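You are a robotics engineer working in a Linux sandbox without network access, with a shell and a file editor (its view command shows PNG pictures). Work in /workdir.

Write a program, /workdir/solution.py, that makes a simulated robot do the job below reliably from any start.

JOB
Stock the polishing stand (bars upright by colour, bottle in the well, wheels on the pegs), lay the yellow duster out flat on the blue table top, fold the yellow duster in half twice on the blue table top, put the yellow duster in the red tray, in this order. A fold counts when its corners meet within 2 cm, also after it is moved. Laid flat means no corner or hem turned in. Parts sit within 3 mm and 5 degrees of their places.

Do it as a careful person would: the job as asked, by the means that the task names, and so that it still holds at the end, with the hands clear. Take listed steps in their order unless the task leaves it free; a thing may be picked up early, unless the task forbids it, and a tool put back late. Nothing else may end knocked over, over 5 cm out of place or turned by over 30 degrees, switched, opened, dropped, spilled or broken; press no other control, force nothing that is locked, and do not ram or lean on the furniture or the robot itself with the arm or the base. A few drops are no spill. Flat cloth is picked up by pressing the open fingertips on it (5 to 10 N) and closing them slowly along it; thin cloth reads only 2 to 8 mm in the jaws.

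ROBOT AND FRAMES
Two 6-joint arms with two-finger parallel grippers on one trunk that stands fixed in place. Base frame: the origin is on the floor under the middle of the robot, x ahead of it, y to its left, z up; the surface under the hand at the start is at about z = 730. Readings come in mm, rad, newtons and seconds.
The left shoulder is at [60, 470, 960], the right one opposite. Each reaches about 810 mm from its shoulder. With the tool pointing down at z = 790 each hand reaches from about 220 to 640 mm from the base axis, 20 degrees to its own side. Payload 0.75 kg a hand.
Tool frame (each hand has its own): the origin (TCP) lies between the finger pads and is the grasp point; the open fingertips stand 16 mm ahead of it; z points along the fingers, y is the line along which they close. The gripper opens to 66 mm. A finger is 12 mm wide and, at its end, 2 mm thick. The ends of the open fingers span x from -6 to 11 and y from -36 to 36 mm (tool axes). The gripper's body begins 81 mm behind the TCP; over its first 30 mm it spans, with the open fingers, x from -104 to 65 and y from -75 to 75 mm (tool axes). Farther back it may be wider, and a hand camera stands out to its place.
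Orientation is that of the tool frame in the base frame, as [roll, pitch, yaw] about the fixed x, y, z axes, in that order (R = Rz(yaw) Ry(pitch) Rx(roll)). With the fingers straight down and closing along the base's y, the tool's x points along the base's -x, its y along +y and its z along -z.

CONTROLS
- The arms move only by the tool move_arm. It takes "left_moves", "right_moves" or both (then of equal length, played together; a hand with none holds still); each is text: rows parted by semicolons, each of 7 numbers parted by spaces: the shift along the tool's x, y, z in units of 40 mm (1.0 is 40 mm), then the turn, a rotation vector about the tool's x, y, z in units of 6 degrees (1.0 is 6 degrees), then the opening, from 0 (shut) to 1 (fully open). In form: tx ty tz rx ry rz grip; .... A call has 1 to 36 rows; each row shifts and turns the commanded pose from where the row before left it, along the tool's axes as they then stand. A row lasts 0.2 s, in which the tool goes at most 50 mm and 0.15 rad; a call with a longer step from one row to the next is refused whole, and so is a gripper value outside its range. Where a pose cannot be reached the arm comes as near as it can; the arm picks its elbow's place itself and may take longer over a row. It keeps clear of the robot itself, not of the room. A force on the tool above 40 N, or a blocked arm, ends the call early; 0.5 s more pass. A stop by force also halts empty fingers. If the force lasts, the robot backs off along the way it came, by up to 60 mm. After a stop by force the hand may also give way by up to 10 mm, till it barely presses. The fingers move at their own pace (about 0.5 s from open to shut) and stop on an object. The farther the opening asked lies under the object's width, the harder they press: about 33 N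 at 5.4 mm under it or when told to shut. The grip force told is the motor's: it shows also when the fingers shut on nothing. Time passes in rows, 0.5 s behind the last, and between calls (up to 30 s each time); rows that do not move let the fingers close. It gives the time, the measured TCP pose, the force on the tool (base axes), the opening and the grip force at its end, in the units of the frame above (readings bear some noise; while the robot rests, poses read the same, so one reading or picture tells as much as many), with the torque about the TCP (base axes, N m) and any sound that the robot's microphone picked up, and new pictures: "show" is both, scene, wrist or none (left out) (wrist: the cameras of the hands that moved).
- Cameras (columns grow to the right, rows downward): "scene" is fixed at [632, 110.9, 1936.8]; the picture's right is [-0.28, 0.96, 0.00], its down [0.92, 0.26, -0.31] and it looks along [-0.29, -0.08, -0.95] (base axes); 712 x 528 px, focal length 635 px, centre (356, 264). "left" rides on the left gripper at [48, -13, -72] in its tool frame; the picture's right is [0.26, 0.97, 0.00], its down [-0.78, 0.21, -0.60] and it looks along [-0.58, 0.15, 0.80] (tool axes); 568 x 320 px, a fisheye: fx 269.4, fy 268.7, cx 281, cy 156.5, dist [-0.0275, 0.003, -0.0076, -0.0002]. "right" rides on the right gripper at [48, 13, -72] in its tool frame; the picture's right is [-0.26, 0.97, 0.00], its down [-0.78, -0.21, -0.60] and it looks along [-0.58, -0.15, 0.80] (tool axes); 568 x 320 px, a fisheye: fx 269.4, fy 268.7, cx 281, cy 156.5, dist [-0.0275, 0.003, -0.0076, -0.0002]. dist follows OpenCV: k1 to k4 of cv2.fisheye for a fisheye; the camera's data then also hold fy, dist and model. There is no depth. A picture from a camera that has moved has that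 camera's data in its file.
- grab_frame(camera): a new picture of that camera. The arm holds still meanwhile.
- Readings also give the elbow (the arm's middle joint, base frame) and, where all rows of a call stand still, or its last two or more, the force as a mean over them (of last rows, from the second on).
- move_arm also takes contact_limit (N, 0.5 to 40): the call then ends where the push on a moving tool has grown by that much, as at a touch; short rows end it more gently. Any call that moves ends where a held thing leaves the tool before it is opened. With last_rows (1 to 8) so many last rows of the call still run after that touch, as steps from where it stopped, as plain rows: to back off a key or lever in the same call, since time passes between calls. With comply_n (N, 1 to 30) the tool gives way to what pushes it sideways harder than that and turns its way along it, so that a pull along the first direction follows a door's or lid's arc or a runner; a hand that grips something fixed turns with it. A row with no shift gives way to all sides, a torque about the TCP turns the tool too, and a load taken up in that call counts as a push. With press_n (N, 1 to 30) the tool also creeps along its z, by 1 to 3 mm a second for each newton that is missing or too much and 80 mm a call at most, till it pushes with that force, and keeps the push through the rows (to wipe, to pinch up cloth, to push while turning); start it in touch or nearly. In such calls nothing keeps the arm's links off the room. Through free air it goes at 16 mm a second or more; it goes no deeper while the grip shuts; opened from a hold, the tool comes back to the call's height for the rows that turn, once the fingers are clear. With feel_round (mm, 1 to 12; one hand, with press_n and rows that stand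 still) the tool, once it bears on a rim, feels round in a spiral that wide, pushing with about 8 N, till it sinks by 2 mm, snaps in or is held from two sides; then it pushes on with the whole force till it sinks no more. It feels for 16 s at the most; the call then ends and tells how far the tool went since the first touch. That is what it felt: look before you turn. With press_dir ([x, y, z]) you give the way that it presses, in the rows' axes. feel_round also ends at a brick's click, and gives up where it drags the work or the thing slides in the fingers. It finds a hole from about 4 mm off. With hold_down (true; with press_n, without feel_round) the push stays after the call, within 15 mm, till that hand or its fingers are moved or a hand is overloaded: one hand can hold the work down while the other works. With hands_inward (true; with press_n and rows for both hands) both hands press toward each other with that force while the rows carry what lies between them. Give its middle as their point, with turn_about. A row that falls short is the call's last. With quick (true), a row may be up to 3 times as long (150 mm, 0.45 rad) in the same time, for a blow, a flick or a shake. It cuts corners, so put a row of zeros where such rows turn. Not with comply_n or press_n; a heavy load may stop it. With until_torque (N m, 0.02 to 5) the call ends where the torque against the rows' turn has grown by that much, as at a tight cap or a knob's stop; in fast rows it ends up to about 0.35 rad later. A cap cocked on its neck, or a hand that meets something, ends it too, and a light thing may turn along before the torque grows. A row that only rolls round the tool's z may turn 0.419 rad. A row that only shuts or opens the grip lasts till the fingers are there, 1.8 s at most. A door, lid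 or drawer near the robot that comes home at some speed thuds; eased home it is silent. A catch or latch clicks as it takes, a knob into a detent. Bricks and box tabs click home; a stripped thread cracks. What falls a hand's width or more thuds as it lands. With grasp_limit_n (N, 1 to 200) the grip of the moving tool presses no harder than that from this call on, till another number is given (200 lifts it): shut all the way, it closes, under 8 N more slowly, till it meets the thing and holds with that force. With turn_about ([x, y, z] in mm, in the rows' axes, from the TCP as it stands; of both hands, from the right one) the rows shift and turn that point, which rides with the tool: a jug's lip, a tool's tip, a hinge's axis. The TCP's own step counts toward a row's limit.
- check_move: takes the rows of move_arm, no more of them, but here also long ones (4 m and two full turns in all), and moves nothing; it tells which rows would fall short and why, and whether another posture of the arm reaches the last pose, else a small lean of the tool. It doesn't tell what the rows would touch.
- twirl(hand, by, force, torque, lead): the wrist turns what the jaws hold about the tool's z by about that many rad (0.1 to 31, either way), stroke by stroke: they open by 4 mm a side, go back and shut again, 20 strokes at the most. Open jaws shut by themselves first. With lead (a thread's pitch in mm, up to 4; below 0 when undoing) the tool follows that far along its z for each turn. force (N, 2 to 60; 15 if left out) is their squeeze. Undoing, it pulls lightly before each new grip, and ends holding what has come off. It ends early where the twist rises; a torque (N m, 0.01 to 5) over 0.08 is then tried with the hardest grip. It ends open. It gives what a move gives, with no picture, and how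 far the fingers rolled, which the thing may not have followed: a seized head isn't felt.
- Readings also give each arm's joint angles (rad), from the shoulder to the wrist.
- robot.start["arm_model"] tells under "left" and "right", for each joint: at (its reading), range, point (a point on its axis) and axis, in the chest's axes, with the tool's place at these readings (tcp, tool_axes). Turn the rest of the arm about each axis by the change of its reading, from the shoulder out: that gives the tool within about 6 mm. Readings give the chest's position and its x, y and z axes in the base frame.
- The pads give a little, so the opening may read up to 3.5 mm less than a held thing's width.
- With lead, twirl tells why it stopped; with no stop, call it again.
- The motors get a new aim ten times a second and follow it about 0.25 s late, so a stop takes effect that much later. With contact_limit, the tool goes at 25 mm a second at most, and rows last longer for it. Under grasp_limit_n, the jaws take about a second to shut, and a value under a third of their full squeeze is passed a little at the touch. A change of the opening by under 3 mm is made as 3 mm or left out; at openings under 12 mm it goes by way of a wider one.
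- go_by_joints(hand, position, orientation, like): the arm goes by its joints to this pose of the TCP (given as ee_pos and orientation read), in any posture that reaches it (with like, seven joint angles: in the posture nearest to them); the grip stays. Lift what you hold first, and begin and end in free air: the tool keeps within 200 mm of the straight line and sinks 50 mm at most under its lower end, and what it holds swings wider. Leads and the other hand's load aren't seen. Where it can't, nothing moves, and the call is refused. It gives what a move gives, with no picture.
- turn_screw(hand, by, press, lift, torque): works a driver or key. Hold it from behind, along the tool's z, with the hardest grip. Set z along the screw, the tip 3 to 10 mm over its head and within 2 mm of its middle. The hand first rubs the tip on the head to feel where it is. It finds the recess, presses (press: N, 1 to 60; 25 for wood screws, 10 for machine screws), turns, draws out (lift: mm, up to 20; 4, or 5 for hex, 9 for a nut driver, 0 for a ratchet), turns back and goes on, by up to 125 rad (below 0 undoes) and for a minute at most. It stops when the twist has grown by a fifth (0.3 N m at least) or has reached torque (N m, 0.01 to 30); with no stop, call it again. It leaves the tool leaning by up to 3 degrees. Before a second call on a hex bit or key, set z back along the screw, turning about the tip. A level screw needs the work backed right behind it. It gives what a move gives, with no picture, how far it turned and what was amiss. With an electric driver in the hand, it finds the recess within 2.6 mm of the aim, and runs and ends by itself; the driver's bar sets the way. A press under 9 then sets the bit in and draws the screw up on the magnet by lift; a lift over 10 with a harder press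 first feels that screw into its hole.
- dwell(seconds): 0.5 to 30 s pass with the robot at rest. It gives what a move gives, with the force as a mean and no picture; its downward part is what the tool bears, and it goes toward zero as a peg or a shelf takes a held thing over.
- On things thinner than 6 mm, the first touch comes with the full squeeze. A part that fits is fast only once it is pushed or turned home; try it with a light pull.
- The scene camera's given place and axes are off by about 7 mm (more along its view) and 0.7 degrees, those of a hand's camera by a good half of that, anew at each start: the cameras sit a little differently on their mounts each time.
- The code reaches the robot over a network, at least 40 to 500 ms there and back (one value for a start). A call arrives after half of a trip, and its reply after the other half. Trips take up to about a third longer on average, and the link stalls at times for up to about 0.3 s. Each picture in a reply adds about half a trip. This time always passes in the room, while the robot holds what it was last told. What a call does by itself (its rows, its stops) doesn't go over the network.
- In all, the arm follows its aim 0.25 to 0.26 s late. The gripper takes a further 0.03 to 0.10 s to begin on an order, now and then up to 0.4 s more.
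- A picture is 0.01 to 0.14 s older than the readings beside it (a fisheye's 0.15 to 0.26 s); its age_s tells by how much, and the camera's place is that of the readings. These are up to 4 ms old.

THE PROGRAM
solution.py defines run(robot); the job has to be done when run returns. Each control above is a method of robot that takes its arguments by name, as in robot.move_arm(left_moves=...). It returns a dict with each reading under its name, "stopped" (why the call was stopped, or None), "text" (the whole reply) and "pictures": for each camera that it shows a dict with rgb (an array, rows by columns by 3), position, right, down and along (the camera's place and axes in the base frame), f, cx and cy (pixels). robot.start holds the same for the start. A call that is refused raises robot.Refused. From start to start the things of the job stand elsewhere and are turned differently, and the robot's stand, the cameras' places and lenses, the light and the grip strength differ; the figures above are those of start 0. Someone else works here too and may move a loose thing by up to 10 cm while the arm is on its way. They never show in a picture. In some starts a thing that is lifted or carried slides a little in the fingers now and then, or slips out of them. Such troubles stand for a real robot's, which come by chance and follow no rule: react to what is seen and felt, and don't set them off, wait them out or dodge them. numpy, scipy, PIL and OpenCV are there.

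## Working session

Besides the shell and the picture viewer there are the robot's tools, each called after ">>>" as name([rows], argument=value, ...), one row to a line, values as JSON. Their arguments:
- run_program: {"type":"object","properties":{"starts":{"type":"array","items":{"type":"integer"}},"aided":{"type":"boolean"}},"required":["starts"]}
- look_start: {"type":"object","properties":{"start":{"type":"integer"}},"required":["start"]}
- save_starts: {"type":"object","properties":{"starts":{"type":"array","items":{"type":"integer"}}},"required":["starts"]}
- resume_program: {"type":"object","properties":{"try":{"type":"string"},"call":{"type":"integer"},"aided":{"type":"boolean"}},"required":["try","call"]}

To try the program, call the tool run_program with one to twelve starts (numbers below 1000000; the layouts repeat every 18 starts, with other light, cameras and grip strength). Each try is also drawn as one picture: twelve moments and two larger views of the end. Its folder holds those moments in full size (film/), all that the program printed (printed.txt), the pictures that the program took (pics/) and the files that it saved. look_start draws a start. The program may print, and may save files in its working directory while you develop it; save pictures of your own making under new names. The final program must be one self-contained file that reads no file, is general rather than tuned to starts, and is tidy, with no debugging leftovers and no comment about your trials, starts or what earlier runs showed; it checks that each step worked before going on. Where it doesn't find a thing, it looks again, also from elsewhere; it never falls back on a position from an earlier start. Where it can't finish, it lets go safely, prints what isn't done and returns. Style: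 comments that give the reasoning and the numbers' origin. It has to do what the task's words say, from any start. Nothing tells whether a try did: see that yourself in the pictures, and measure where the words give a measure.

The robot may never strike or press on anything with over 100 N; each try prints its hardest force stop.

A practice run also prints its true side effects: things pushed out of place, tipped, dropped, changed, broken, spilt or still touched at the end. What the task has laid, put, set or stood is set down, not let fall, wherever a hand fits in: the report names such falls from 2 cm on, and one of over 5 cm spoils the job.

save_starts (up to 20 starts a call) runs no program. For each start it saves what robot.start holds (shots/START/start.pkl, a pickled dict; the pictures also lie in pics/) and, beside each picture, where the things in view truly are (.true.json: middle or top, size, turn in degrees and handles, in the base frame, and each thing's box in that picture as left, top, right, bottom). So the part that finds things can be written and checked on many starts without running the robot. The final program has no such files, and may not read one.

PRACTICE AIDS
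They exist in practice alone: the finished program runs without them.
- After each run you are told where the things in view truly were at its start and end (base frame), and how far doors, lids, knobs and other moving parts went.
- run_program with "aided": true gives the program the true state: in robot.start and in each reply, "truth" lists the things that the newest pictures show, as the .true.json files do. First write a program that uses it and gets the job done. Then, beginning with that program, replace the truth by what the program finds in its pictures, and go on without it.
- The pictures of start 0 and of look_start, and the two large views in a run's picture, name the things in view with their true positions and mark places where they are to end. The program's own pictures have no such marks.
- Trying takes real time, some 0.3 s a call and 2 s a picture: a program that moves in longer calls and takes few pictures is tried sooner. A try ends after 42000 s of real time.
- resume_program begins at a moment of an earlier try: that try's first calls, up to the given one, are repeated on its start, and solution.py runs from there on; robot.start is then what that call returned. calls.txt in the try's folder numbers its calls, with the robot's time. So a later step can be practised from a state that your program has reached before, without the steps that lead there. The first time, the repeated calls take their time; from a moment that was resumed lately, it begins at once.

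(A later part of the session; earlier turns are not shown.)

View /workdir/v/a.png

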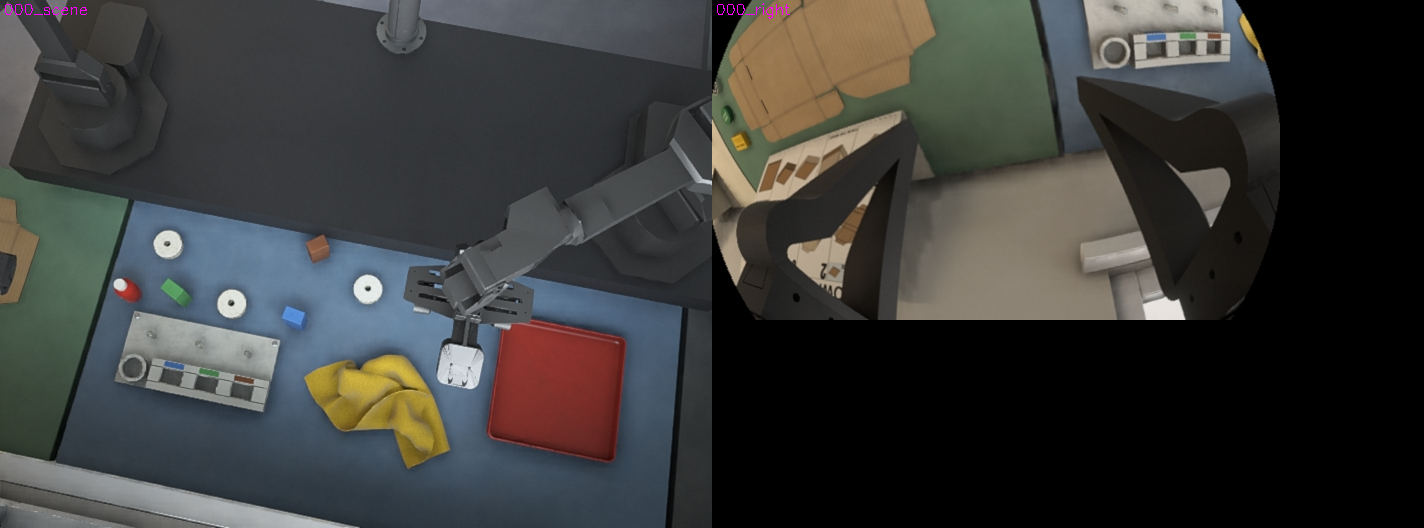

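```bash
cd /workdir && python3 - <<'EOF'
p='src/50_stock.py';s=open(p).read()
s=s.replace('''        self.opening = min(FULL_OPEN, self.width + 16)
''','''        self.opening = min(FULL_OPEN, self.width + 16)
        self.square = abs(np.sin(2 * heading)) < 0.1
''')
s=s.replace('''GRIPS = {kind: [Grip(kind, heading, lean) for lean in LEANS for heading in headings]
         for kind, headings in (("bar", (0, np.pi / 2)), ("bottle", (0,)), ("wheel", (0,)))}
''','''# Where a bar's faces can't be got at, it is taken across a diagonal and moved into the open.
DIAGONAL = np.arctan2(11, 17)
GRIPS = {kind: [Grip(kind, heading, lean) for lean in LEANS for heading in headings]
         for kind, headings in (("bar", (0, np.pi / 2, DIAGONAL, -DIAGONAL)), ("bottle", [0]), ("wheel", [0]))}
''')
s=s.replace('''            if merit and merit[1] >= least and merit[0] > best.get((arm, grip), (-99,))[0]:
                best[arm, grip] = merit[0], tool''','''            if merit and merit[1] >= least and merit[0] > best.get((arm, grip), (-99,))[0]:
                best[arm, grip] = merit[0], tool''')
s=s.replace('''            common = [key for key in picks if key in puts]
            if common:
                key = max(common, key=lambda key: picks[key][0] + puts[key][0])''','''            common = [key for key in picks if key in puts and (key[1].square or goal is not seat)]
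            if common:
                key = max(common, key=lambda key: picks[key][0] + puts[key][0] + 30 * key[1].square)''')
s=s.replace("        if not -7 < arm.width - grip.width < 2.5:","        if not (-7 if grip.square else -25) < arm.width - grip.width < 2.5:")
s=s.replace('''        self.go(arm, arm.pose.raised(FLIGHT), speed=20)
        self.loose = [other for other in self.loose if other is not part]
''','''        self.loose = [other for other in self.loose if other is not part]
        # Straight up, unless something stands so close that the part is better drawn out along the fingers.
        here, columns = arm.pose, self.obstacles()
        gaps = [columns.clearance(pose(held(shape))) for pose in (here.raised(30), here.backed(30))]
        self.go(arm, here.raised(FLIGHT) if gaps[0] > min(8.0, gaps[1]) else here.backed(FLIGHT), speed=20)
''')
open(p,'w').write(s)
p='src/40_parts.py';s=open(p).read()
s=s.replace('''            near = view.arm is None or norm(part.pose.p - view.pose.p) < 380
            return near and view.shows(view.project(part.points)).mean() > 0.8
''','''            shown = view.shows(view.project(part.points)).mean()
            return shown > 0.7 and norm(part.pose.p - view.pose.p) < 380 if view.arm else shown > 0.55
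''')
open(p,'w').write(s)
EOF
cat > dev/main_s1.py <<'EOF'
def report(w):
    for t in (w.robot.truth or []):
        if t['name'] in ('compound bar', 'felt wheel', 'polish bottle'):
            note('TRUE', t['name'], w.stand.inv()(t['centre']), t['yaw'], t['tilt'])
def run(robot):
    w = Stocker(Spy(robot))
    try:
        w.calibrate()
        for k, v in w.errors.items(): note(k, np.r_[v[:3], np.degrees(v[3:])] if 'mount' in k or k == 'scene' else np.degrees(v) if len(v) == 6 else v)
        note('stand', w.stand.p, w.stand.yaw / DEG, 'table', w.table.p, w.table.yaw / DEG, w.tag_votes.tolist())
        checkpoint(w)
        w.stock()
        w.look(); report(w)
        checkpoint(w)
    except Exception:
        note(traceback.format_exc())
EOF
python3 build.py dev/main_s1.py; sed -i 's/for st in range(18)/for st in map(int,sys.argv[1:])/' dev/t11.py; cd dev; python3 t11.py 7 3
```

```text
7 [393.0, 80.0] 4s  | r 0/22 | r 0/22 | r 12/40 > r 48/34 | r 0/32 | r 16/50 | r 0/50 | r 24/50
3 [492.0, 230.0] 4s  | l 42/34 | l 36/34 > r 42/22 | r 24/22 | r 8/32 | l 16/50 | r 16/50 | r 0/50
```

>>> run_program(starts=[0,17], aided=true)

```text
start 0: the program ran to its end; ended at 310 s after 157 calls; force stops 0; side effects: polish wheel1 is still touched; picture: runs/009_start0/film.png
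truly, at the start (base frame, mm): compound bar middle [380.0, -221.0, 766.0], turned -118.0 degrees; compound bar middle [386.0, -277.0, 766.0], turned 44.0 degrees; compound bar middle [316.0, 28.0, 766.0], turned 109.0 degrees; felt wheel middle [332.0, -69.0, 739.0], turned 58.0 degrees; felt wheel middle [305.0, -216.0, 739.0], turned 76.0 degrees; felt wheel middle [303.0, -331.0, 739.0], turned 110.0 degrees; polish bottle middle [433.0, -381.0, 770.0], turned -48.0 degrees; yellow duster middle [505.0, 97.0, 750.0], its own corners [[527.0, 59.0, 731.0], [508.0, -37.0, 733.0], [458.0, 104.0, 799.0], [561.0, 197.0, 731.0]], 30% lying open; blue table top top [493.0, 80.0, 730.0], turned 90.0 degrees; red tray top [450.0, 375.0, 734.0], turned 90.0 degrees; red tray middle [450.0, 375.0, 742.0], turned -90.0 degrees
truly, at the end (base frame, mm): compound bar middle [562.0, -142.0, 774.0], turned -92.0 degrees; compound bar middle [563.0, -201.0, 774.0], turned 90.0 degrees; compound bar middle [563.0, -262.0, 774.0], turned 90.0 degrees; felt wheel middle [499.0, -142.0, 807.0], turned 27.0 degrees; felt wheel middle [305.0, -216.0, 739.0], turned 76.0 degrees; felt wheel middle [303.0, -331.0, 739.0], turned 110.0 degrees; polish bottle middle [560.0, -330.0, 778.0], turned -23.0 degrees; yellow duster middle [505.0, 97.0, 750.0], its own corners [[527.0, 59.0, 731.0], [508.0, -37.0, 733.0], [458.0, 104.0, 799.0], [561.0, 197.0, 731.0]], 30% lying open; blue table top top [493.0, 80.0, 730.0], turned 90.0 degrees; red tray top [450.0, 375.0, 734.0], turned 90.0 degrees; white tray middle [192.0, 682.0, 740.0], turned 0.0 degrees; clothes brush middle [202.0, 870.0, 778.0], turned 14.0 degrees; folded blue shorts middle [230.0, 894.0, 754.0], turned 1.0 degrees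; folded blue shorts middle [244.0, 887.0, 738.0], turned -1.0 degrees; red tray middle [450.0, 375.0, 742.0], turned -90.0 degrees
truly, parts that move: brown spares box left lid wing turns from 90 (shut) to 0 (open) degrees: 0 at the start, 0 to 0 on the way, 0 at the end; brown spares box lid flap turns from 90 (shut) to 0 (open) degrees: 0 at the start, 0 to 0 on the way, 0 at the end; brown spares box lid turns from 90 (shut) to 0 (open) degrees: 0 at the start, 0 to 0 on the way, 0 at the end; brown spares box left back ear turns from 90 (shut) to 0 (open) degrees: 0 at the start, 0 to 0 on the way, 0 at the end; brown spares box back wall turns from 90 (shut) to 0 (open) degrees: -0 at the start, -0 to -0 on the way, -0 at the end; brown spares box right lid wing turns from 90 (shut) to 0 (open) degrees: 0 at the start, 0 to 0 on the way, 0 at the end; brown spares box right back ear turns from 90 (shut) to 0 (open) degrees: 0 at the start, 0 to 0 on the way, 0 at the end

start 17: the program ran to its end; ended at 261 s after 98 calls; force stops 0; side effects: none; picture: runs/009_start17/film.png
truly, at the start (base frame, mm): compound bar middle [407.0, -51.0, 766.0], turned -80.0 degrees; compound bar middle [421.0, -119.0, 766.0], turned -76.0 degrees; compound bar middle [377.0, 6.0, 766.0], turned -104.0 degrees; felt wheel middle [392.0, 130.0, 739.0], turned 67.0 degrees; felt wheel middle [311.0, -42.0, 739.0], turned -116.0 degrees; felt wheel middle [343.0, -187.0, 739.0], turned 129.0 degrees; polish bottle middle [435.0, -209.0, 770.0], turned -18.0 degrees; yellow duster middle [508.0, 230.0, 747.0], its own corners [[535.0, 212.0, 731.0], [530.0, 92.0, 731.0], [436.0, 221.0, 767.0], [556.0, 346.0, 731.0]], 30% lying open; blue table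 top top [493.0, 230.0, 730.0], turned 90.0 degrees; red tray top [450.0, 525.0, 734.0], turned 90.0 degrees; red tray middle [450.0, 525.0, 742.0], turned -90.0 degrees
truly, at the end (base frame, mm): compound bar middle [301.0, 232.0, 766.0], turned -90.0 degrees; compound bar middle [421.0, -119.0, 766.0], turned -76.0 degrees; compound bar middle [377.0, 6.0, 766.0], turned -104.0 degrees; felt wheel middle [392.0, 130.0, 739.0], turned 67.0 degrees; felt wheel middle [311.0, -42.0, 739.0], turned -116.0 degrees; felt wheel middle [343.0, -187.0, 739.0], turned 129.0 degrees; polish bottle middle [435.0, -209.0, 770.0], turned -18.0 degrees; yellow duster middle [508.0, 230.0, 747.0], its own corners [[535.0, 212.0, 731.0], [530.0, 92.0, 731.0], [436.0, 221.0, 767.0], [556.0, 346.0, 731.0]], 30% lying open; red tray top [450.0, 525.0, 734.0], turned 90.0 degrees; brown spares box left back ear middle [322.0, -645.0, 731.0], turned to 0.0 degrees (shut 90.0, open 0.0); brown spares box left lid wing middle [332.0, -535.0, 731.0], turned to 0.0 degrees (shut 90.0, open 0.0); brown spares box left side middle [321.0, -757.0, 731.0], turned to 0.0 degrees (shut 90.0, open 0.0); brown spares box back wall middle [428.0, -645.0, 731.0], turned to -0.0 degrees (shut 90.0, open 0.0); brown spares box lid middle [428.0, -538.0, 731.0], turned to 0.0 degrees (shut 90.0, open 0.0); brown spares box middle [428.0, -757.0, 731.0], turned 0.0 degrees; red tray middle [450.0, 525.0, 742.0], turned -90.0 degrees
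truly, parts that move: brown spares box left back ear turns from 90 (shut) to 0 (open) degrees: 0 at the start, 0 to 0 on the way, 0 at the end; brown spares box left lid wing turns from 90 (shut) to 0 (open) degrees: 0 at the start, 0 to 0 on the way, 0 at the end; brown spares box left side turns from 90 (shut) to 0 (open) degrees: 0 at the start, 0 to 0 on the way, 0 at the end; brown spares box back wall turns from 90 (shut) to 0 (open) degrees: -0 at the start, -0 to -0 on the way, -0 at the end; brown spares box lid turns from 90 (shut) to 0 (open) degrees: 0 at the start, 0 to 0 on the way, 0 at the end; brown spares box lid flap turns from 90 (shut) to 0 (open) degrees: 0 at the start, 0 to 0 on the way, 0 at the end; brown spares box right lid wing turns from 90 (shut) to 0 (open) degrees: 0 at the start, 0 to 0 on the way, 0 at the end; brown spares box front wall turns from 90 (shut) to 0 (open) degrees: -0 at the start, -0 to -0 on the way, -0 at the end
```

```bash
cd /workdir && cat runs/009_start0/out.txt | tail -n +19 | grep -v "TEXT stops so far" | sed 's/array//g' | cut -c1-200; echo; cat runs/009_start17/out.txt | tail -n +19 | sed 's/array//g' | cut -c1-200
```

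```text
[26 74s 56w] stand [ 521.3 -232.1  730. ] -0.27 table [488.   79.7 730. ] -0.24 [[35.0, 0.0, 0.0], [0.0, 39.0, 0.0], [0.0, 0.0, 38.0]]
[26 74s 56w] CHECKPOINT 
[28 74s 60w] PLAN brown [ 376.7 -222.2  766. ] right lean 8.00 width 34.00 direct True
[30 83s 63w] pick: seen brown 0.92 [ 0.  -0.9  0. ] 7.36
[32 85s 65w] pick: seen brown 0.94 [1.3 0.3 0. ] -2.01
[35 92s 69w] pick: shut 33.80 34.00 [1.  0.1 0. ]
[38 97s 74w] held 0.73 (([0. , 0.2, 2.1]), ([0.2, 0. , 0.7]))
[38 97s 74w] stand shift 278 311 [-1.1  0.7 -0.6] [ 0.  -0.2  0.1]
[38 97s 74w] aim shift [ 0.7 -0.8  0.4]
[42 103s 78w] entry [-1.1  0.3  0.3]
[43 106s 80w] lowered [ 1.2 -0.1 -0.6] [0.6 1.1 3.7]
[47 111s 84w] placed 0.77 [ 1.2  0.6 -1.6] [ 0.6  0.  -1.5]
[48 111s 85w] PLAN green [ 382.9 -278.5  766. ] right lean 0.00 width 22.00 direct True
[50 116s 88w] pick: seen green 0.96 [0.2 1.8 0. ] 2.28
[52 119s 91w] pick: seen green 0.97 [-0.2 -0.1  0. ] -2.37
[55 126s 94w] pick: shut 21.30 22.00 [-0.5 -0.3 -0.6]
[58 131s 99w] held 0.70 (([1. , 1.2, 2.8]), ([ 0.1, -0.3,  0.4]))
[58 131s 99w] stand shift 52 68 [ 0.7 -0.1 -0.1] [0. 0. 0.]
[58 131s 99w] aim shift [-0.6  0.1  0.1]
[62 137s 104w] entry [-0.6  1.2  0.7]
[63 138s 105w] STOP stopped in row 2 (right hand): the force on the tool changed by as much as was asked; the commanded pose now l
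[63 138s 105w] lowered [-0.9 -0.1 19.7] [-0.1  0.4 -1.4]
[64 141s 107w] pushed {'press_n': 7} [0.1 0.8 4.2]
[68 146s 111w] placed 0.83 [-1.3 -0.8  3.6] [-0.2  1.   0.1]
[69 146s 112w] PLAN blue [313.8  28.2 766. ] right lean 0.00 width 22.00 direct True
[71 151s 115w] pick: seen blue 0.98 [-0.1  0.3  0. ] -0.63
[73 154s 117w] pick: seen blue 0.97 [-0.5  0.3  0. ] -1.34
[76 160s 121w] pick: shut 21.40 22.00 [3.4 2.2 0.1]
[79 167s 127w] held 0.59 (([0.2, 1.3, 1.7]), ([-0.9, -0.2,  0.1]))
[79 167s 127w] stand shift 75 95 [-0.2 -0.1 -0.4] [-0.  -0.1 -0. ]
[79 167s 127w] aim shift [-0.2  0.1  0.4]
[83 174s 132w] entry [-1.  -0.3 -0.7]
[84 175s 133w] STOP stopped in row 4 (right hand): the force on the tool changed by as much as was asked; the commanded pose now l
[84 175s 133w] lowered [-1.3 -0.1 18.2] [-6.1 -2.6 -0.7]
[85 178s 136w] pushed {'press_n': 7} [-0.4  0.8  1.5]
[89 183s 139w] placed 0.56 [-1.3 -0.2  0.5] [-0.9  1.7 -0.5]
[90 183s 141w] PLAN red [ 427.6 -380.9  770. ] right lean 0.00 width 32.00 direct True
[92 189s 144w] pick: seen red 0.86 [ 0.  -1.1  0. ] 0.00
[94 191s 146w] pick: seen red 0.84 [ 0.  -0.4  0. ] -0.00
[97 199s 150w] pick: shut 30.20 32.00 [ 1.2  1.1 -1.2]
[100 203s 155w] held 0.79 (([-0.4,  0. ,  0.1]), ([ 0.2, -0.4,  0. ]))
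[100 203s 155w] stand shift 68 95 [1.2 0.5 0.8] [-0.  -0.   0.2]
[100 203s 155w] aim shift [-1.2 -0.6 -0.8]
[104 209s 160w] entry [-0.3 -0.1 -1.4]
[105 210s 161w] STOP stopped in row 3 (right hand): the force on the tool changed by as much as was asked; the commanded pose now l
[105 210s 161w] lowered [-2.1 -0.6 20.2] [-4.5 -1.2 -1. ]
[106 213s 163w] pushed {'press_n': 7} [1.2 0.7 2.4]
[110 219s 168w] placed 0.86 [-2.2 -1.3  6. ] [-1.1  2.4  0. ]
[111 219s 170w] PLAN grey [329.4 -69.8 739. ] right lean 0.00 width 50.00 direct True
[113 225s 173w] pick: seen grey 0.97 [-0.4 -0.1  0. ] 0.00
[115 228s 175w] pick: seen grey 0.95 [0.1 0.2 0. ] -0.00
[118 234s 178w] pick: shut 49.00 50.00 [0.7 0.4 0. ]
[121 239s 183w] held 0.69 (([-0.3, -0.1,  1.2]), ([-0.1,  0.4, -0. ]))
[121 239s 183w] stand shift 95 100 [-0.4 -0.1 -0.3] [0.1 0.  0.1]
[121 239s 183w] aim shift [ 0.4 -0.1  0.3]
[125 246s 187w] entry [-0.7 -0.9 -1.6]
[126 247s 189w] STOP stopped in row 5 (right hand): the force on the tool changed by as much as was asked; the commanded pose now l
[126 247s 189w] lowered [ 0.6  1.2 28.4] [2.4 2.2 2.5]
[127 250s 191w] pushed {'press_n': 7} [ 1.5  1.2 28.2]
[128 259s 200w] STOP stopped in row 8 (right hand): it sank and bears again, or is held from two sides; the commanded pose is now t
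[128 259s 200w] TEXT the right tool went since the first touch: [4.4, -0.1, -5.2]
[128 259s 200w] pushed {'press_n': 8, 'feel_round': 4} [ 5.6  1.  22.8]
[131 263s 204w] held 0.40 None
[131 263s 204w] stand shift 97 106 [-0.3  0.2 -0.8] [-0.  0. -0.]
[131 263s 204w] aim shift [ 0.4 -0.1  0.8]
[135 269s 208w] entry [-0.1  1.8  1.7]
[136 271s 210w] STOP stopped in row 3 (right hand): the force on the tool changed by as much as was asked; the commanded pose now l
[136 271s 210w] lowered [-0.3 -1.3 32.4] [ 0.6  1.1 -0.6]
[137 274s 212w] pushed {'press_n': 7} [ 1.4 -1.1 30.9]
[138 279s 217w] STOP stopped in row 8 (right hand): it sank and bears again, or is held from two sides; the commanded pose is now t
[138 279s 217w] TEXT the right tool went since the first touch: [1.9, 0.7, -10.6]
[138 279s 217w] pushed {'press_n': 8, 'feel_round': 4} [ 3.2 -0.4 20.5]
[141 283s 221w] held 0.40 None
[141 283s 221w] stand shift 98 104 [-0.2 -0.2 -0.7] [-0.  0. -0.]
[141 283s 221w] aim shift [0.2 0.3 0.7]
[145 289s 226w] entry [0.1 0.2 1. ]
[146 291s 228w] STOP stopped in row 5 (right hand): the force on the tool changed by as much as was asked; the commanded pose now l
[146 291s 228w] lowered [ 0.5  1.3 29.4] [5.1 3.8 1. ]
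[147 294s 230w] pushed {'press_n': 7} [ 5.   0.4 23.2]
[150 297s 234w] held 0.40 None
[150 297s 234w] stand shift 97 101 [-0.6 -0.3 -0.6] [ 0. -0.  0.]
[150 297s 234w] aim shift [0.6 0.3 0.6]
[154 303s 239w] entry [ 0.1 -0.1 -1.2]
[155 305s 240w] STOP stopped in row 4 (right hand): the force on the tool changed by as much as was asked; the commanded pose now l
[155 305s 240w] lowered [ 0.7  1.2 29.3] [ 4.5  4.1 -0.9]
[156 307s 243w] pushed {'press_n': 7} [ 4.9  0.5 23.6]
[157 310s 245w] Traceback (most recent call last):
  File "solution.py", line 1507, in run
    w.stock()
    ~~~~~~~^^
  File "solution.py", line 1432, in stock
    self.fill(seat)
    ~~~~~~~~~^^^^^^
  File "solution.py", line 1424, in fill
    if part and self.put(arm, part, grip, put, goal):
                ~~~~~~~~^^^^^^^^^^^^^^^^^^^^^^^^^^^^
  File "solution.py", line 1400, in put
    raise Failed("the %s would not go in" % part.kind)
<run_path>.Failed: the wheel would not go in


[26 67s 54w] stand [528.  -82.7 730. ] 0.14 table [492.4 228.5 730. ] 0.15 [[35.0, 0.0, 0.0], [0.0, 32.0, 0.0], [0.0, 0.0, 28.0]]
[26 67s 54w] CHECKPOINT 
[28 67s 58w] PLAN brown [410.1 -53.5 766. ] left lean 16.00 width 22.00 direct False
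[30 77s 62w] pick: seen brown 0.90 [-1.4 -0.8  0. ] -0.55
[32 79s 64w] pick: seen brown 0.91 [ 0.9 -1.5  0. ] 0.61
[35 85s 67w] pick: shut 21.20 22.00 [ 1.3 -1.3  0.9]
[38 92s 74w] held 0.94 (([ 0.5, -0.4,  2.8]), ([ 0.6, -0.2, -0.4]))
[38 92s 74w] aim shift [0. 0. 0.]
[42 97s 78w] entry [-0.5  0.5 -0.6]
[43 99s 79w] STOP stopped in row 3 (left hand): the force on the tool changed by as much as was asked; the commanded pose now li
[43 99s 79w] lowered [ 0.6 -0.1 -2.1] [-1.3  0.8  2.4]
[47 103s 83w] PLAN brown [302.4 227.9 766. ] left lean 50.00 width 34.00 direct True
[49 108s 86w] pick: not seen brown
[53 118s 93w] PLAN brown [303.9 228.6 766. ] left lean 50.00 width 34.00 direct True
[55 127s 98w] pick: not seen brown
[59 137s 106w] PLAN brown [303.8 228.7 766. ] left lean 50.00 width 34.00 direct True
[61 146s 111w] pick: not seen brown
[65 156s 118w] PLAN brown [303.8 228.7 766. ] left lean 50.00 width 34.00 direct True
[67 165s 123w] pick: not seen brown
[71 175s 130w] PLAN brown [303.9 228.7 766. ] left lean 50.00 width 34.00 direct True
[73 183s 135w] pick: not seen brown
[77 194s 143w] PLAN brown [303.8 228.7 766. ] left lean 50.00 width 34.00 direct True
[79 202s 148w] pick: not seen brown
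[83 212s 155w] PLAN brown [303.8 228.8 766. ] left lean 50.00 width 34.00 direct True
[85 221s 160w] pick: not seen brown
[89 232s 167w] PLAN brown [303.9 228.6 766. ] left lean 50.00 width 34.00 direct True
[91 240s 172w] pick: not seen brown
[95 250s 179w] PLAN brown [303.8 228.7 766. ] left lean 50.00 width 34.00 direct True
[97 259s 184w] pick: not seen brown
[98 260s 184w] Traceback (most recent call last):
  File "solution.py", line 1507, in run
    w.stock()
    ~~~~~~~^^
  File "solution.py", line 1432, in stock
    self.fill(seat)
    ~~~~~~~~~^^^^^^
  File "solution.py", line 1426, in fill
    raise Failed("a %s is not in the stand" % KINDS[seat.colour])
<run_path>.Failed: a bar is not in the stand
```

```bash
cd /workdir && cat > dev/t12.py <<'EOF'
from off import *
ims=[]
for f in ('009_start0/v038','009_start0/v058','009_start0/v100','009_start0/v121','009_start0/v131','009_start17/v049'):
    v=load('/workdir/runs/%s.pkl'%f);im=img(v,2)
    st=on_table(*v.d['given']['stand'])
    dots(im,v.project(st(STAND_EDGES[::2,:3])),2)
    for p in PEGS: dots(im,v.project(st(ring(4.7,PEG_TOP,12)+[*p,0])),2,(0,255,0))
    c=cv2.resize(v.clear.astype(np.uint8),None,fx=2,fy=2,interpolation=cv2.INTER_NEAREST);cv2.drawContours(im,cv2.findContours(c,cv2.RETR_LIST,cv2.CHAIN_APPROX_NONE)[0],-1,(255,255,0),1)
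    ims.append(im[:480,150:950])
show(ims,2,0.9)
EOF
cd dev; python3 t12.py
```

```text
(no output)
```

View /workdir/v/a.png

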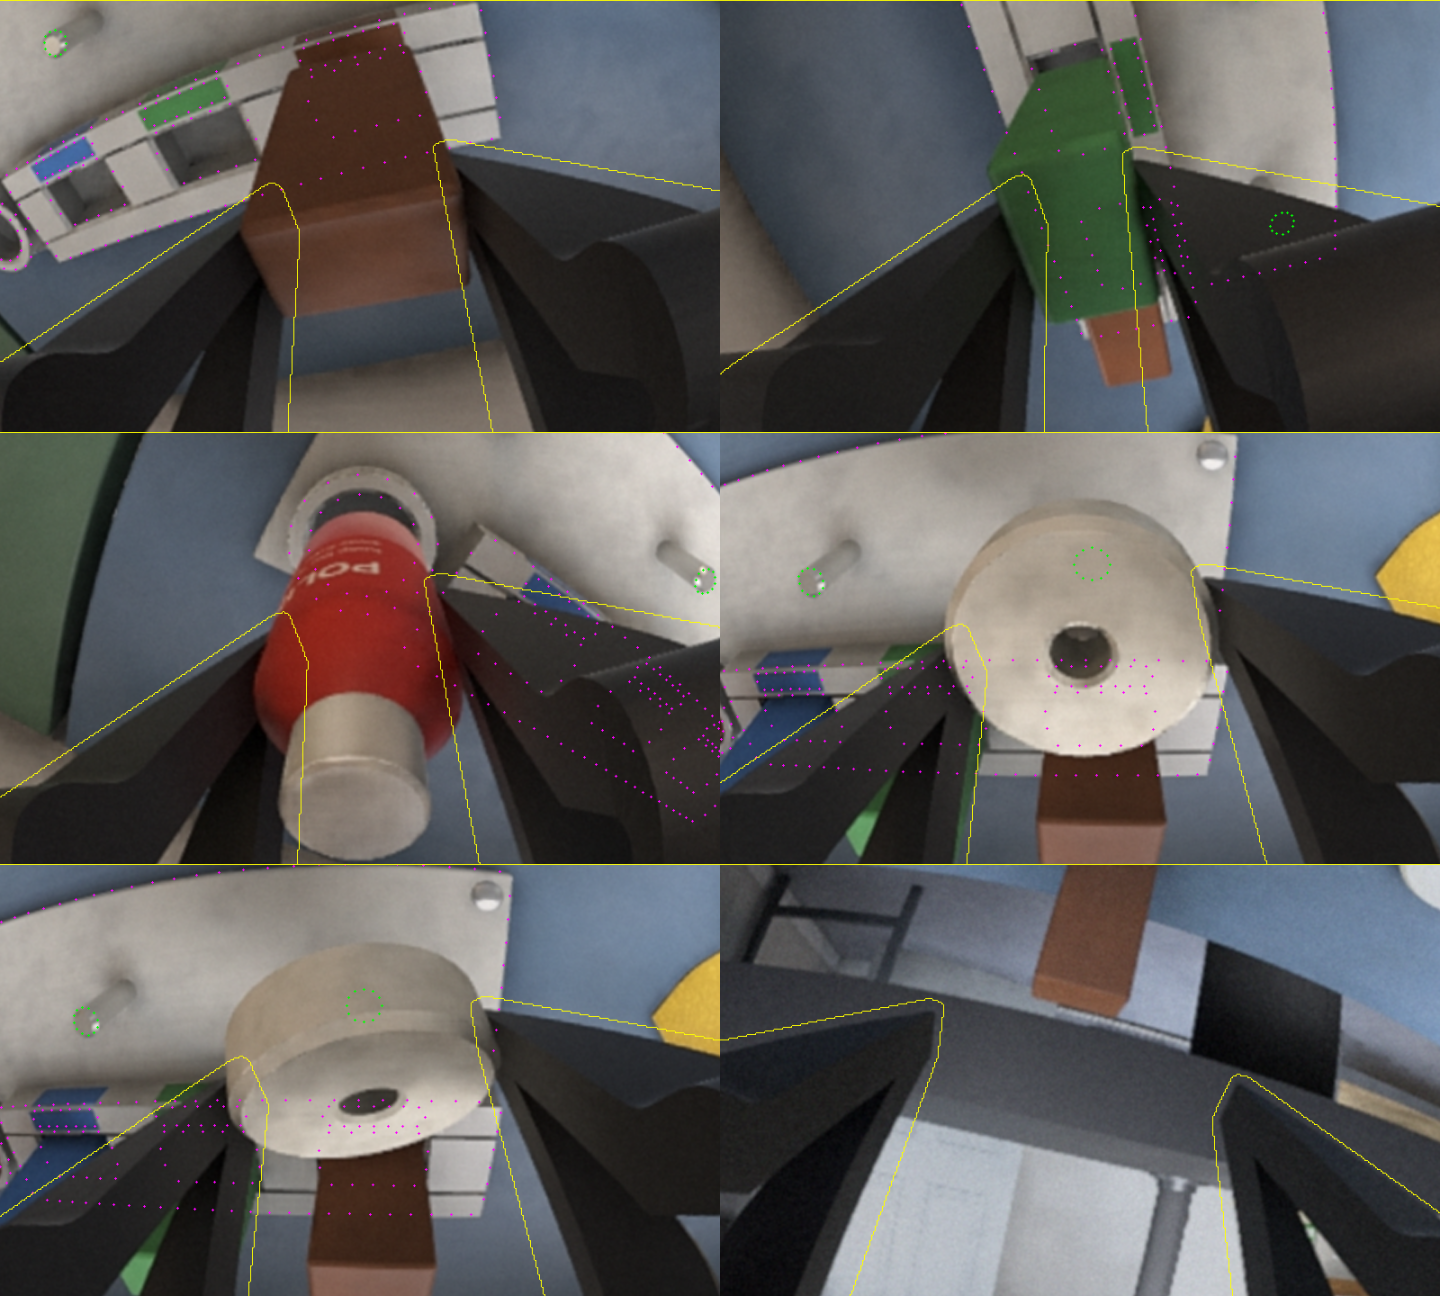

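```bash
cd /workdir
cat > dev/main_h.py <<'EOF'
def run(robot):
    w = restore(Stocker, robot, resumed(robot))
    data = []
    for arm, xy in ((w.right, (497, -147)), (w.right, (440, -330))):
        w.play({arm: arm.swing(Pose(at(xy, 130), hand_turn(20 * DEG)))})
        w.go(arm, Pose(at(xy, 110), hand_turn(20 * DEG)), speed=5)
        q0 = arm.read_q.copy(); c = np.zeros(6); rows = []
        step = np.array([1, 2.5, 1.5, 1, 1, 1]) * 1e-3
        for s in [1] * 8 + [-1] * 22 + [1] * 22 + [-1] * 8:
            a, b = arm.forward(q0 + c), arm.forward(q0 + c + s * step); c = c + s * step
            w.send({arm: [(b.p - a.p, rotvec(b.R @ a.R.T), 66, arm.side)]}, {})
            rows.append(np.r_[c, arm.read_q - q0, w.robot.last['right_joint angles'], arm.force])
        data.append(rows)
    np.save('hyst.npy', np.array(data))
EOF
python3 build.py dev/main_h.py; echo 009_start0/ck026.pkl > dev/resume.txt
```

```text
(no output)
```

>>> resume_program(try="009_start0", call=26)

```text
start 0: the program ran to its end; ended at 228 s after 124 calls; force stops 0; side effects: none; picture: runs/010_start0/film.png
truly, at the start (base frame, mm): compound bar middle [380.0, -221.0, 766.0], turned -118.0 degrees; compound bar middle [386.0, -277.0, 766.0], turned 44.0 degrees; compound bar middle [316.0, 28.0, 766.0], turned 109.0 degrees; felt wheel middle [332.0, -69.0, 739.0], turned 58.0 degrees; felt wheel middle [305.0, -216.0, 739.0], turned 76.0 degrees; felt wheel middle [303.0, -331.0, 739.0], turned 110.0 degrees; polish bottle middle [433.0, -381.0, 770.0], turned -48.0 degrees; yellow duster middle [505.0, 97.0, 750.0], its own corners [[527.0, 59.0, 731.0], [508.0, -37.0, 733.0], [458.0, 104.0, 799.0], [561.0, 197.0, 731.0]], 30% lying open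; blue table top top [493.0, 80.0, 730.0], turned 90.0 degrees; red tray top [450.0, 375.0, 734.0], turned 90.0 degrees; red tray middle [450.0, 375.0, 742.0], turned -90.0 degrees
truly, at the end (base frame, mm): compound bar middle [380.0, -221.0, 766.0], turned -118.0 degrees; compound bar middle [386.0, -277.0, 766.0], turned 44.0 degrees; compound bar middle [316.0, 28.0, 766.0], turned 109.0 degrees; felt wheel middle [332.0, -69.0, 739.0], turned 58.0 degrees; felt wheel middle [305.0, -216.0, 739.0], turned 76.0 degrees; felt wheel middle [303.0, -331.0, 739.0], turned 110.0 degrees; polish bottle middle [433.0, -381.0, 770.0], turned -48.0 degrees; yellow duster middle [505.0, 97.0, 750.0], its own corners [[527.0, 59.0, 731.0], [508.0, -37.0, 733.0], [458.0, 104.0, 799.0], [561.0, 197.0, 731.0]], 30% lying open; blue table top top [493.0, 80.0, 730.0], turned 90.0 degrees; red tray top [450.0, 375.0, 734.0], turned 90.0 degrees; white tray middle [192.0, 682.0, 740.0], turned 0.0 degrees; brown spares box lid flap middle [428.0, -587.0, 731.0], turned to 0.0 degrees (shut 90.0, open 0.0); folded blue shorts middle [230.0, 894.0, 754.0], turned 1.0 degrees; folded blue shorts middle [244.0, 887.0, 738.0], turned -1.0 degrees; brown spares box lid middle [428.0, -688.0, 731.0], turned to 0.0 degrees (shut 90.0, open 0.0); brown spares box right lid wing middle [524.0, -685.0, 731.0], turned to 0.0 degrees (shut 90.0, open 0.0)
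truly, parts that move: brown spares box left lid wing turns from 90 (shut) to 0 (open) degrees: 0 at the start, 0 to 0 on the way, 0 at the end; brown spares box lid flap turns from 90 (shut) to 0 (open) degrees: 0 at the start, 0 to 0 on the way, 0 at the end; brown spares box lid turns from 90 (shut) to 0 (open) degrees: 0 at the start, 0 to 0 on the way, 0 at the end; brown spares box left back ear turns from 90 (shut) to 0 (open) degrees: 0 at the start, 0 to 0 on the way, 0 at the end; brown spares box back wall turns from 90 (shut) to 0 (open) degrees: -0 at the start, -0 to -0 on the way, -0 at the end; brown spares box right lid wing turns from 90 (shut) to 0 (open) degrees: 0 at the start, 0 to 0 on the way, 0 at the end
```

```bash
cd /workdir && python3 - <<'EOF'
import numpy as np,cv2
D=np.load('runs/010_start0/hyst.npy')
im=np.full((2*260,6*260,3),255,np.uint8)
for i,d in enumerate(D):
    for j in range(6):
        c,q=d[:,j]*1e3,d[:,6+j]*1e3
        sc=220/np.ptp(c);ox,oy=j*260+20-c.min()*sc,i*260+130+(q.max()+q.min())/2*sc
        P=np.c_[ox+c*sc,oy-q*sc].astype(np.int32)
        cv2.polylines(im,[P],False,(0,0,0),1)
        for k,p in enumerate(P): cv2.circle(im,tuple(p.tolist()),2,(255,0,0) if 8<=k<30 or k>=52 else (0,0,255),-1)
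        cv2.putText(im,'J%d c%.0f q%.1f'%(j,np.ptp(c),np.ptp(q)),(j*260+5,i*260+14),0,.5,(0,0,0),1)
cv2.imwrite('v/a.png',im)
np.set_printoptions(suppress=True,precision=1,linewidth=200)
print((D[0][:,6:12]*1e3)[6:40].T)
EOF
```

```text
[[  3.1   3.7   3.5   3.6   4.3   3.5   3.4   2.8   1.8   1.2   0.1  -1.8  -2.3  -4.   -5.4  -7.4  -9.9 -10.4 -11.2 -11.1 -10.8 -11.3 -12.7 -13.9 -14.1 -14.2 -13.9 -14.1 -14.3 -11.4 -11.1 -11.1
   -8.8  -8.3]
 [ 11.4  20.1  20.4  19.7  21.2  19.8  19.6  20.7  19.7  18.8  18.5  17.5  17.3  17.   15.7  12.2   9.2   9.5   8.6   7.1   1.3  -0.1  -1.7  -5.8  -4.5  -4.6  -5.5  -6.7  -6.5  -7.   -7.3  -6.2
   -5.9  -6.9]
 [ 21.7  19.   19.4  20.7  10.7  10.3  10.8  12.9  12.    3.5   2.9   4.3   2.    0.3   2.4  -2.5   1.1  -1.8  -8.6 -11.8 -10.2 -13.2 -14.7 -15.3 -18.2 -19.4 -16.3 -11.1 -11.8 -10.3 -13.2 -15.3
   -9.5   2. ]
 [  6.7   5.8   5.7   5.1   4.8   3.3   3.3   2.2   2.8   0.6   0.1   0.7  -0.1   0.9  -0.6  -0.3   0.   -0.2  -0.7  -9.6 -10.2  -8.5 -10.4  -8.6 -11.6 -11.5  -7.2  -8.5  -7.7  -7.9  -8.6  -7.
   -8.1  -6.9]
 [ -5.9   7.2   2.3  -0.2   7.3   0.2  -0.1 -10.3  -6.5   2.4  -5.9  -4.5  -4.8 -14.5 -12.9 -13.  -12.6 -11.   -9.3  -9.8 -15.8 -21.  -17.5 -22.6 -16.1 -14.8 -12.9 -17.6 -14.3 -15.1  -6.6  -5.9
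   -7.5 -13.1]
 [  2.3   2.9   2.9   3.2   3.8   2.7   2.5   2.5   1.2   1.2  -0.6  -1.7  -2.   -3.9  -3.8 -13.9 -16.6 -18.2 -17.9 -16.9 -16.3 -17.3 -18.2 -20.1 -19.3 -19.5 -20.7 -20.3 -20.9 -17.8 -17.5 -11.1
   -8.2  -8. ]]
```

View /workdir/v/a.png

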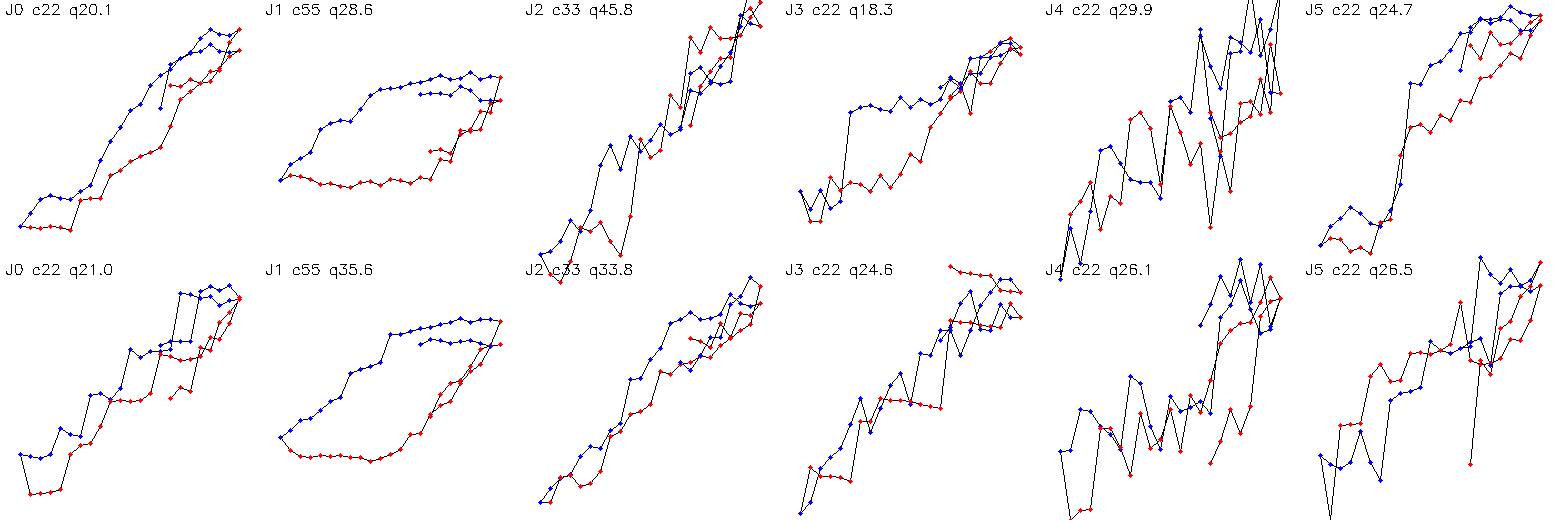

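```bash
cd /workdir && cat > dev/t13.py <<'EOF'
from off import *
D=np.load('/workdir/runs/010_start0/hyst.npy')
a=Arm('right',pickle.load(open('/workdir/shots/0/start.pkl','rb')))
d=D[0];J=np.delete(d[:,12:19],2,1)
np.set_printoptions(suppress=True,precision=0,linewidth=250)
print(((J-J[0])*1e3)[6:44].T)
print('J2',d[6:44,14]*1e3)
print(((d[:,6:12]-d[0,6:12])*1e3)[6:44].T)
np.set_printoptions(precision=1)
P=np.array([a.forward(J[0]+q-d[0,6:12]).p for q in d[:,6:12]]);P-=P[0]
C=np.array([a.forward(J[0]+q).p for q in d[:,:6]]);C-=C[0]
print(C[6:40].T);print(P[6:40].T)
EOF
cd dev; python3 t13.py
```

```text
[[  3.   3.   3.   3.   3.   3.   3.   3.   2.   2.   0.  -2.  -2.  -3.  -5.  -7.  -9.  -9. -10. -10. -10. -10. -12. -12. -14. -14. -14. -14. -14. -10. -10. -10.  -9.  -7.  -7.  -7.  -5.  -5.]
 [ 11.  19.  19.  19.  19.  19.  19.  19.  18.  18.  18.  18.  18.  16.  16.  11.   9.   9.   7.   7.   2.  -2.  -2.  -5.  -5.  -7.  -7.  -7.  -7.  -9.  -9.  -7.  -7.  -7.  -7.  -7.  -7.  -7.]
 [ 14.  14.  14.  14.   7.   3.   5.   9.   7.  -4.  -4.  -4.  -5.  -7.  -5.  -7.  -7.  -7. -14. -18. -19. -19. -21. -25. -25. -25. -23. -18. -18. -16. -19. -19. -14.  -5.  -5.  -5.   2.   2.]
 [  5.   5.   5.   5.   5.   1.   1.   1.   1.   0.   0.   0.   0.   0.   0.  -2.  -2.  -2.  -2. -11. -11. -11. -11. -11. -13. -13.  -7.  -9.  -9.  -9.  -9.  -9.  -9.  -9.  -6.  -6.  -4.  -2.]
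 [  3.  14.   9.   9.  14.   7.   7.  -4.   2.  10.   2.   3.   2.  -5.  -4.  -7.  -4.  -4.  -2.  -2.  -7. -12.  -9. -12.  -9.  -7.  -5. -11.  -7.  -7.   2.   0.   0.  -5.   2.   0.  -2.  -2.]
 [  4.   4.   4.   4.   4.   4.   4.   4.   2.   2.   0.  -2.  -2.  -3.  -3. -14. -16. -16. -17. -17. -17. -17. -17. -19. -19. -19. -19. -19. -19. -17. -17.  -9.  -7.  -7.  -7.  -7.  -7.  -7.]]
J2 [0. 0. 0. 0. 0. 0. 0. 0. 0. 0. 0. 0. 0. 0. 0. 0. 0. 0. 0. 0. 0. 0. 0. 0. 0. 0. 0. 0. 0. 0. 0. 0. 0. 0. 0. 0. 0. 0.]
[[  3.   4.   3.   3.   4.   3.   3.   3.   2.   1.   0.  -2.  -2.  -4.  -6.  -7. -10. -11. -11. -11. -11. -11. -13. -14. -14. -14. -14. -14. -14. -12. -11. -11.  -9.  -8.  -8.  -7.  -7.  -6.]
 [ 10.  19.  19.  18.  20.  18.  18.  19.  18.  17.  17.  16.  16.  16.  14.  11.   8.   8.   7.   6.  -0.  -2.  -3.  -7.  -6.  -6.  -7.  -8.  -8.  -9.  -9.  -8.  -7.  -8.  -7.  -7.  -8.  -7.]
 [ 18.  15.  15.  17.   7.   6.   7.   9.   8.  -1.  -1.   0.  -2.  -4.  -2.  -7.  -3.  -6. -13. -16. -14. -17. -19. -19. -22. -24. -20. -15. -16. -14. -17. -19. -14.  -2.  -5.  -4.   5.   3.]
 [  6.   5.   5.   4.   4.   2.   2.   1.   2.  -0.  -1.  -0.  -1.  -0.  -2.  -1.  -1.  -1.  -2. -11. -11.  -9. -11. -10. -13. -12.  -8.  -9.  -9.  -9. -10.  -8.  -9.  -8.  -6.  -7.  -3.  -2.]
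 [ -0.  13.   8.   6.  13.   6.   6.  -4.  -1.   8.  -0.   1.   1.  -9.  -7.  -7.  -7.  -5.  -3.  -4. -10. -15. -12. -17. -10.  -9.  -7. -12.  -8.  -9.  -1.  -0.  -2.  -7.   1.  -2.  -5.  -3.]
 [  2.   3.   3.   3.   4.   3.   3.   3.   1.   1.  -1.  -2.  -2.  -4.  -4. -14. -17. -18. -18. -17. -16. -17. -18. -20. -19. -19. -21. -20. -21. -18. -17. -11.  -8.  -8.  -9.  -7.  -8.  -6.]]
[[ -7.2  -8.4  -7.2  -6.   -4.8  -3.6  -2.4  -1.2   0.    1.2   2.4   3.5   4.7   5.9   7.    8.2   9.4  10.5  11.6  12.8  13.9  15.   16.2  17.3  16.2  15.   13.9  12.8  11.6  10.5   9.4   8.2   7.    5.9]
 [  0.    0.    0.    0.    0.    0.    0.    0.    0.   -0.   -0.1  -0.1  -0.1  -0.2  -0.2  -0.3  -0.4  -0.4  -0.5  -0.6  -0.7  -0.8  -0.9  -1.   -0.9  -0.8  -0.7  -0.6  -0.5  -0.4  -0.4  -0.3  -0.2  -0.2]
 [-10.9 -12.6 -10.9  -9.1  -7.3  -5.5  -3.6  -1.8   0.    1.8   3.7   5.5   7.4   9.2  11.1  12.9  14.8  16.7  18.5  20.4  22.3  24.2  26.1  28.   26.1  24.2  22.3  20.4  18.5  16.7  14.8  12.9  11.1   9.2]]
[[ -6.7  -9.1  -8.4  -8.2  -7.4  -5.6  -5.6  -4.3  -4.3  -3.2  -1.3  -1.2  -0.3   2.1   2.1   4.2   4.4   5.    6.7   8.6   9.7  11.3  11.9  13.4  13.3  13.4  11.9  11.8  11.4  10.3   9.6   9.7   8.    6.1]
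 [ -1.7  -3.4  -3.   -2.9  -1.9  -1.4  -1.5  -1.1  -1.7  -1.8  -1.2  -2.3  -2.2  -1.3  -2.6  -2.3  -3.8  -3.8  -3.2  -3.8  -2.9  -1.6  -2.6  -1.9  -2.8  -2.8  -2.7  -3.2  -3.5  -2.3  -2.8  -2.4  -2.3  -3.1]
 [-10.6 -14.5 -14.8 -14.8 -12.8 -11.9 -11.9 -13.1 -12.3  -9.4  -9.   -8.9  -8.1  -7.4  -7.3  -3.9  -3.3  -2.6  -0.1   1.7   4.5   6.3   7.6  10.1  10.2  10.6  10.1   9.3   9.3   9.2  10.1  10.1   8.2   5.4]]
```

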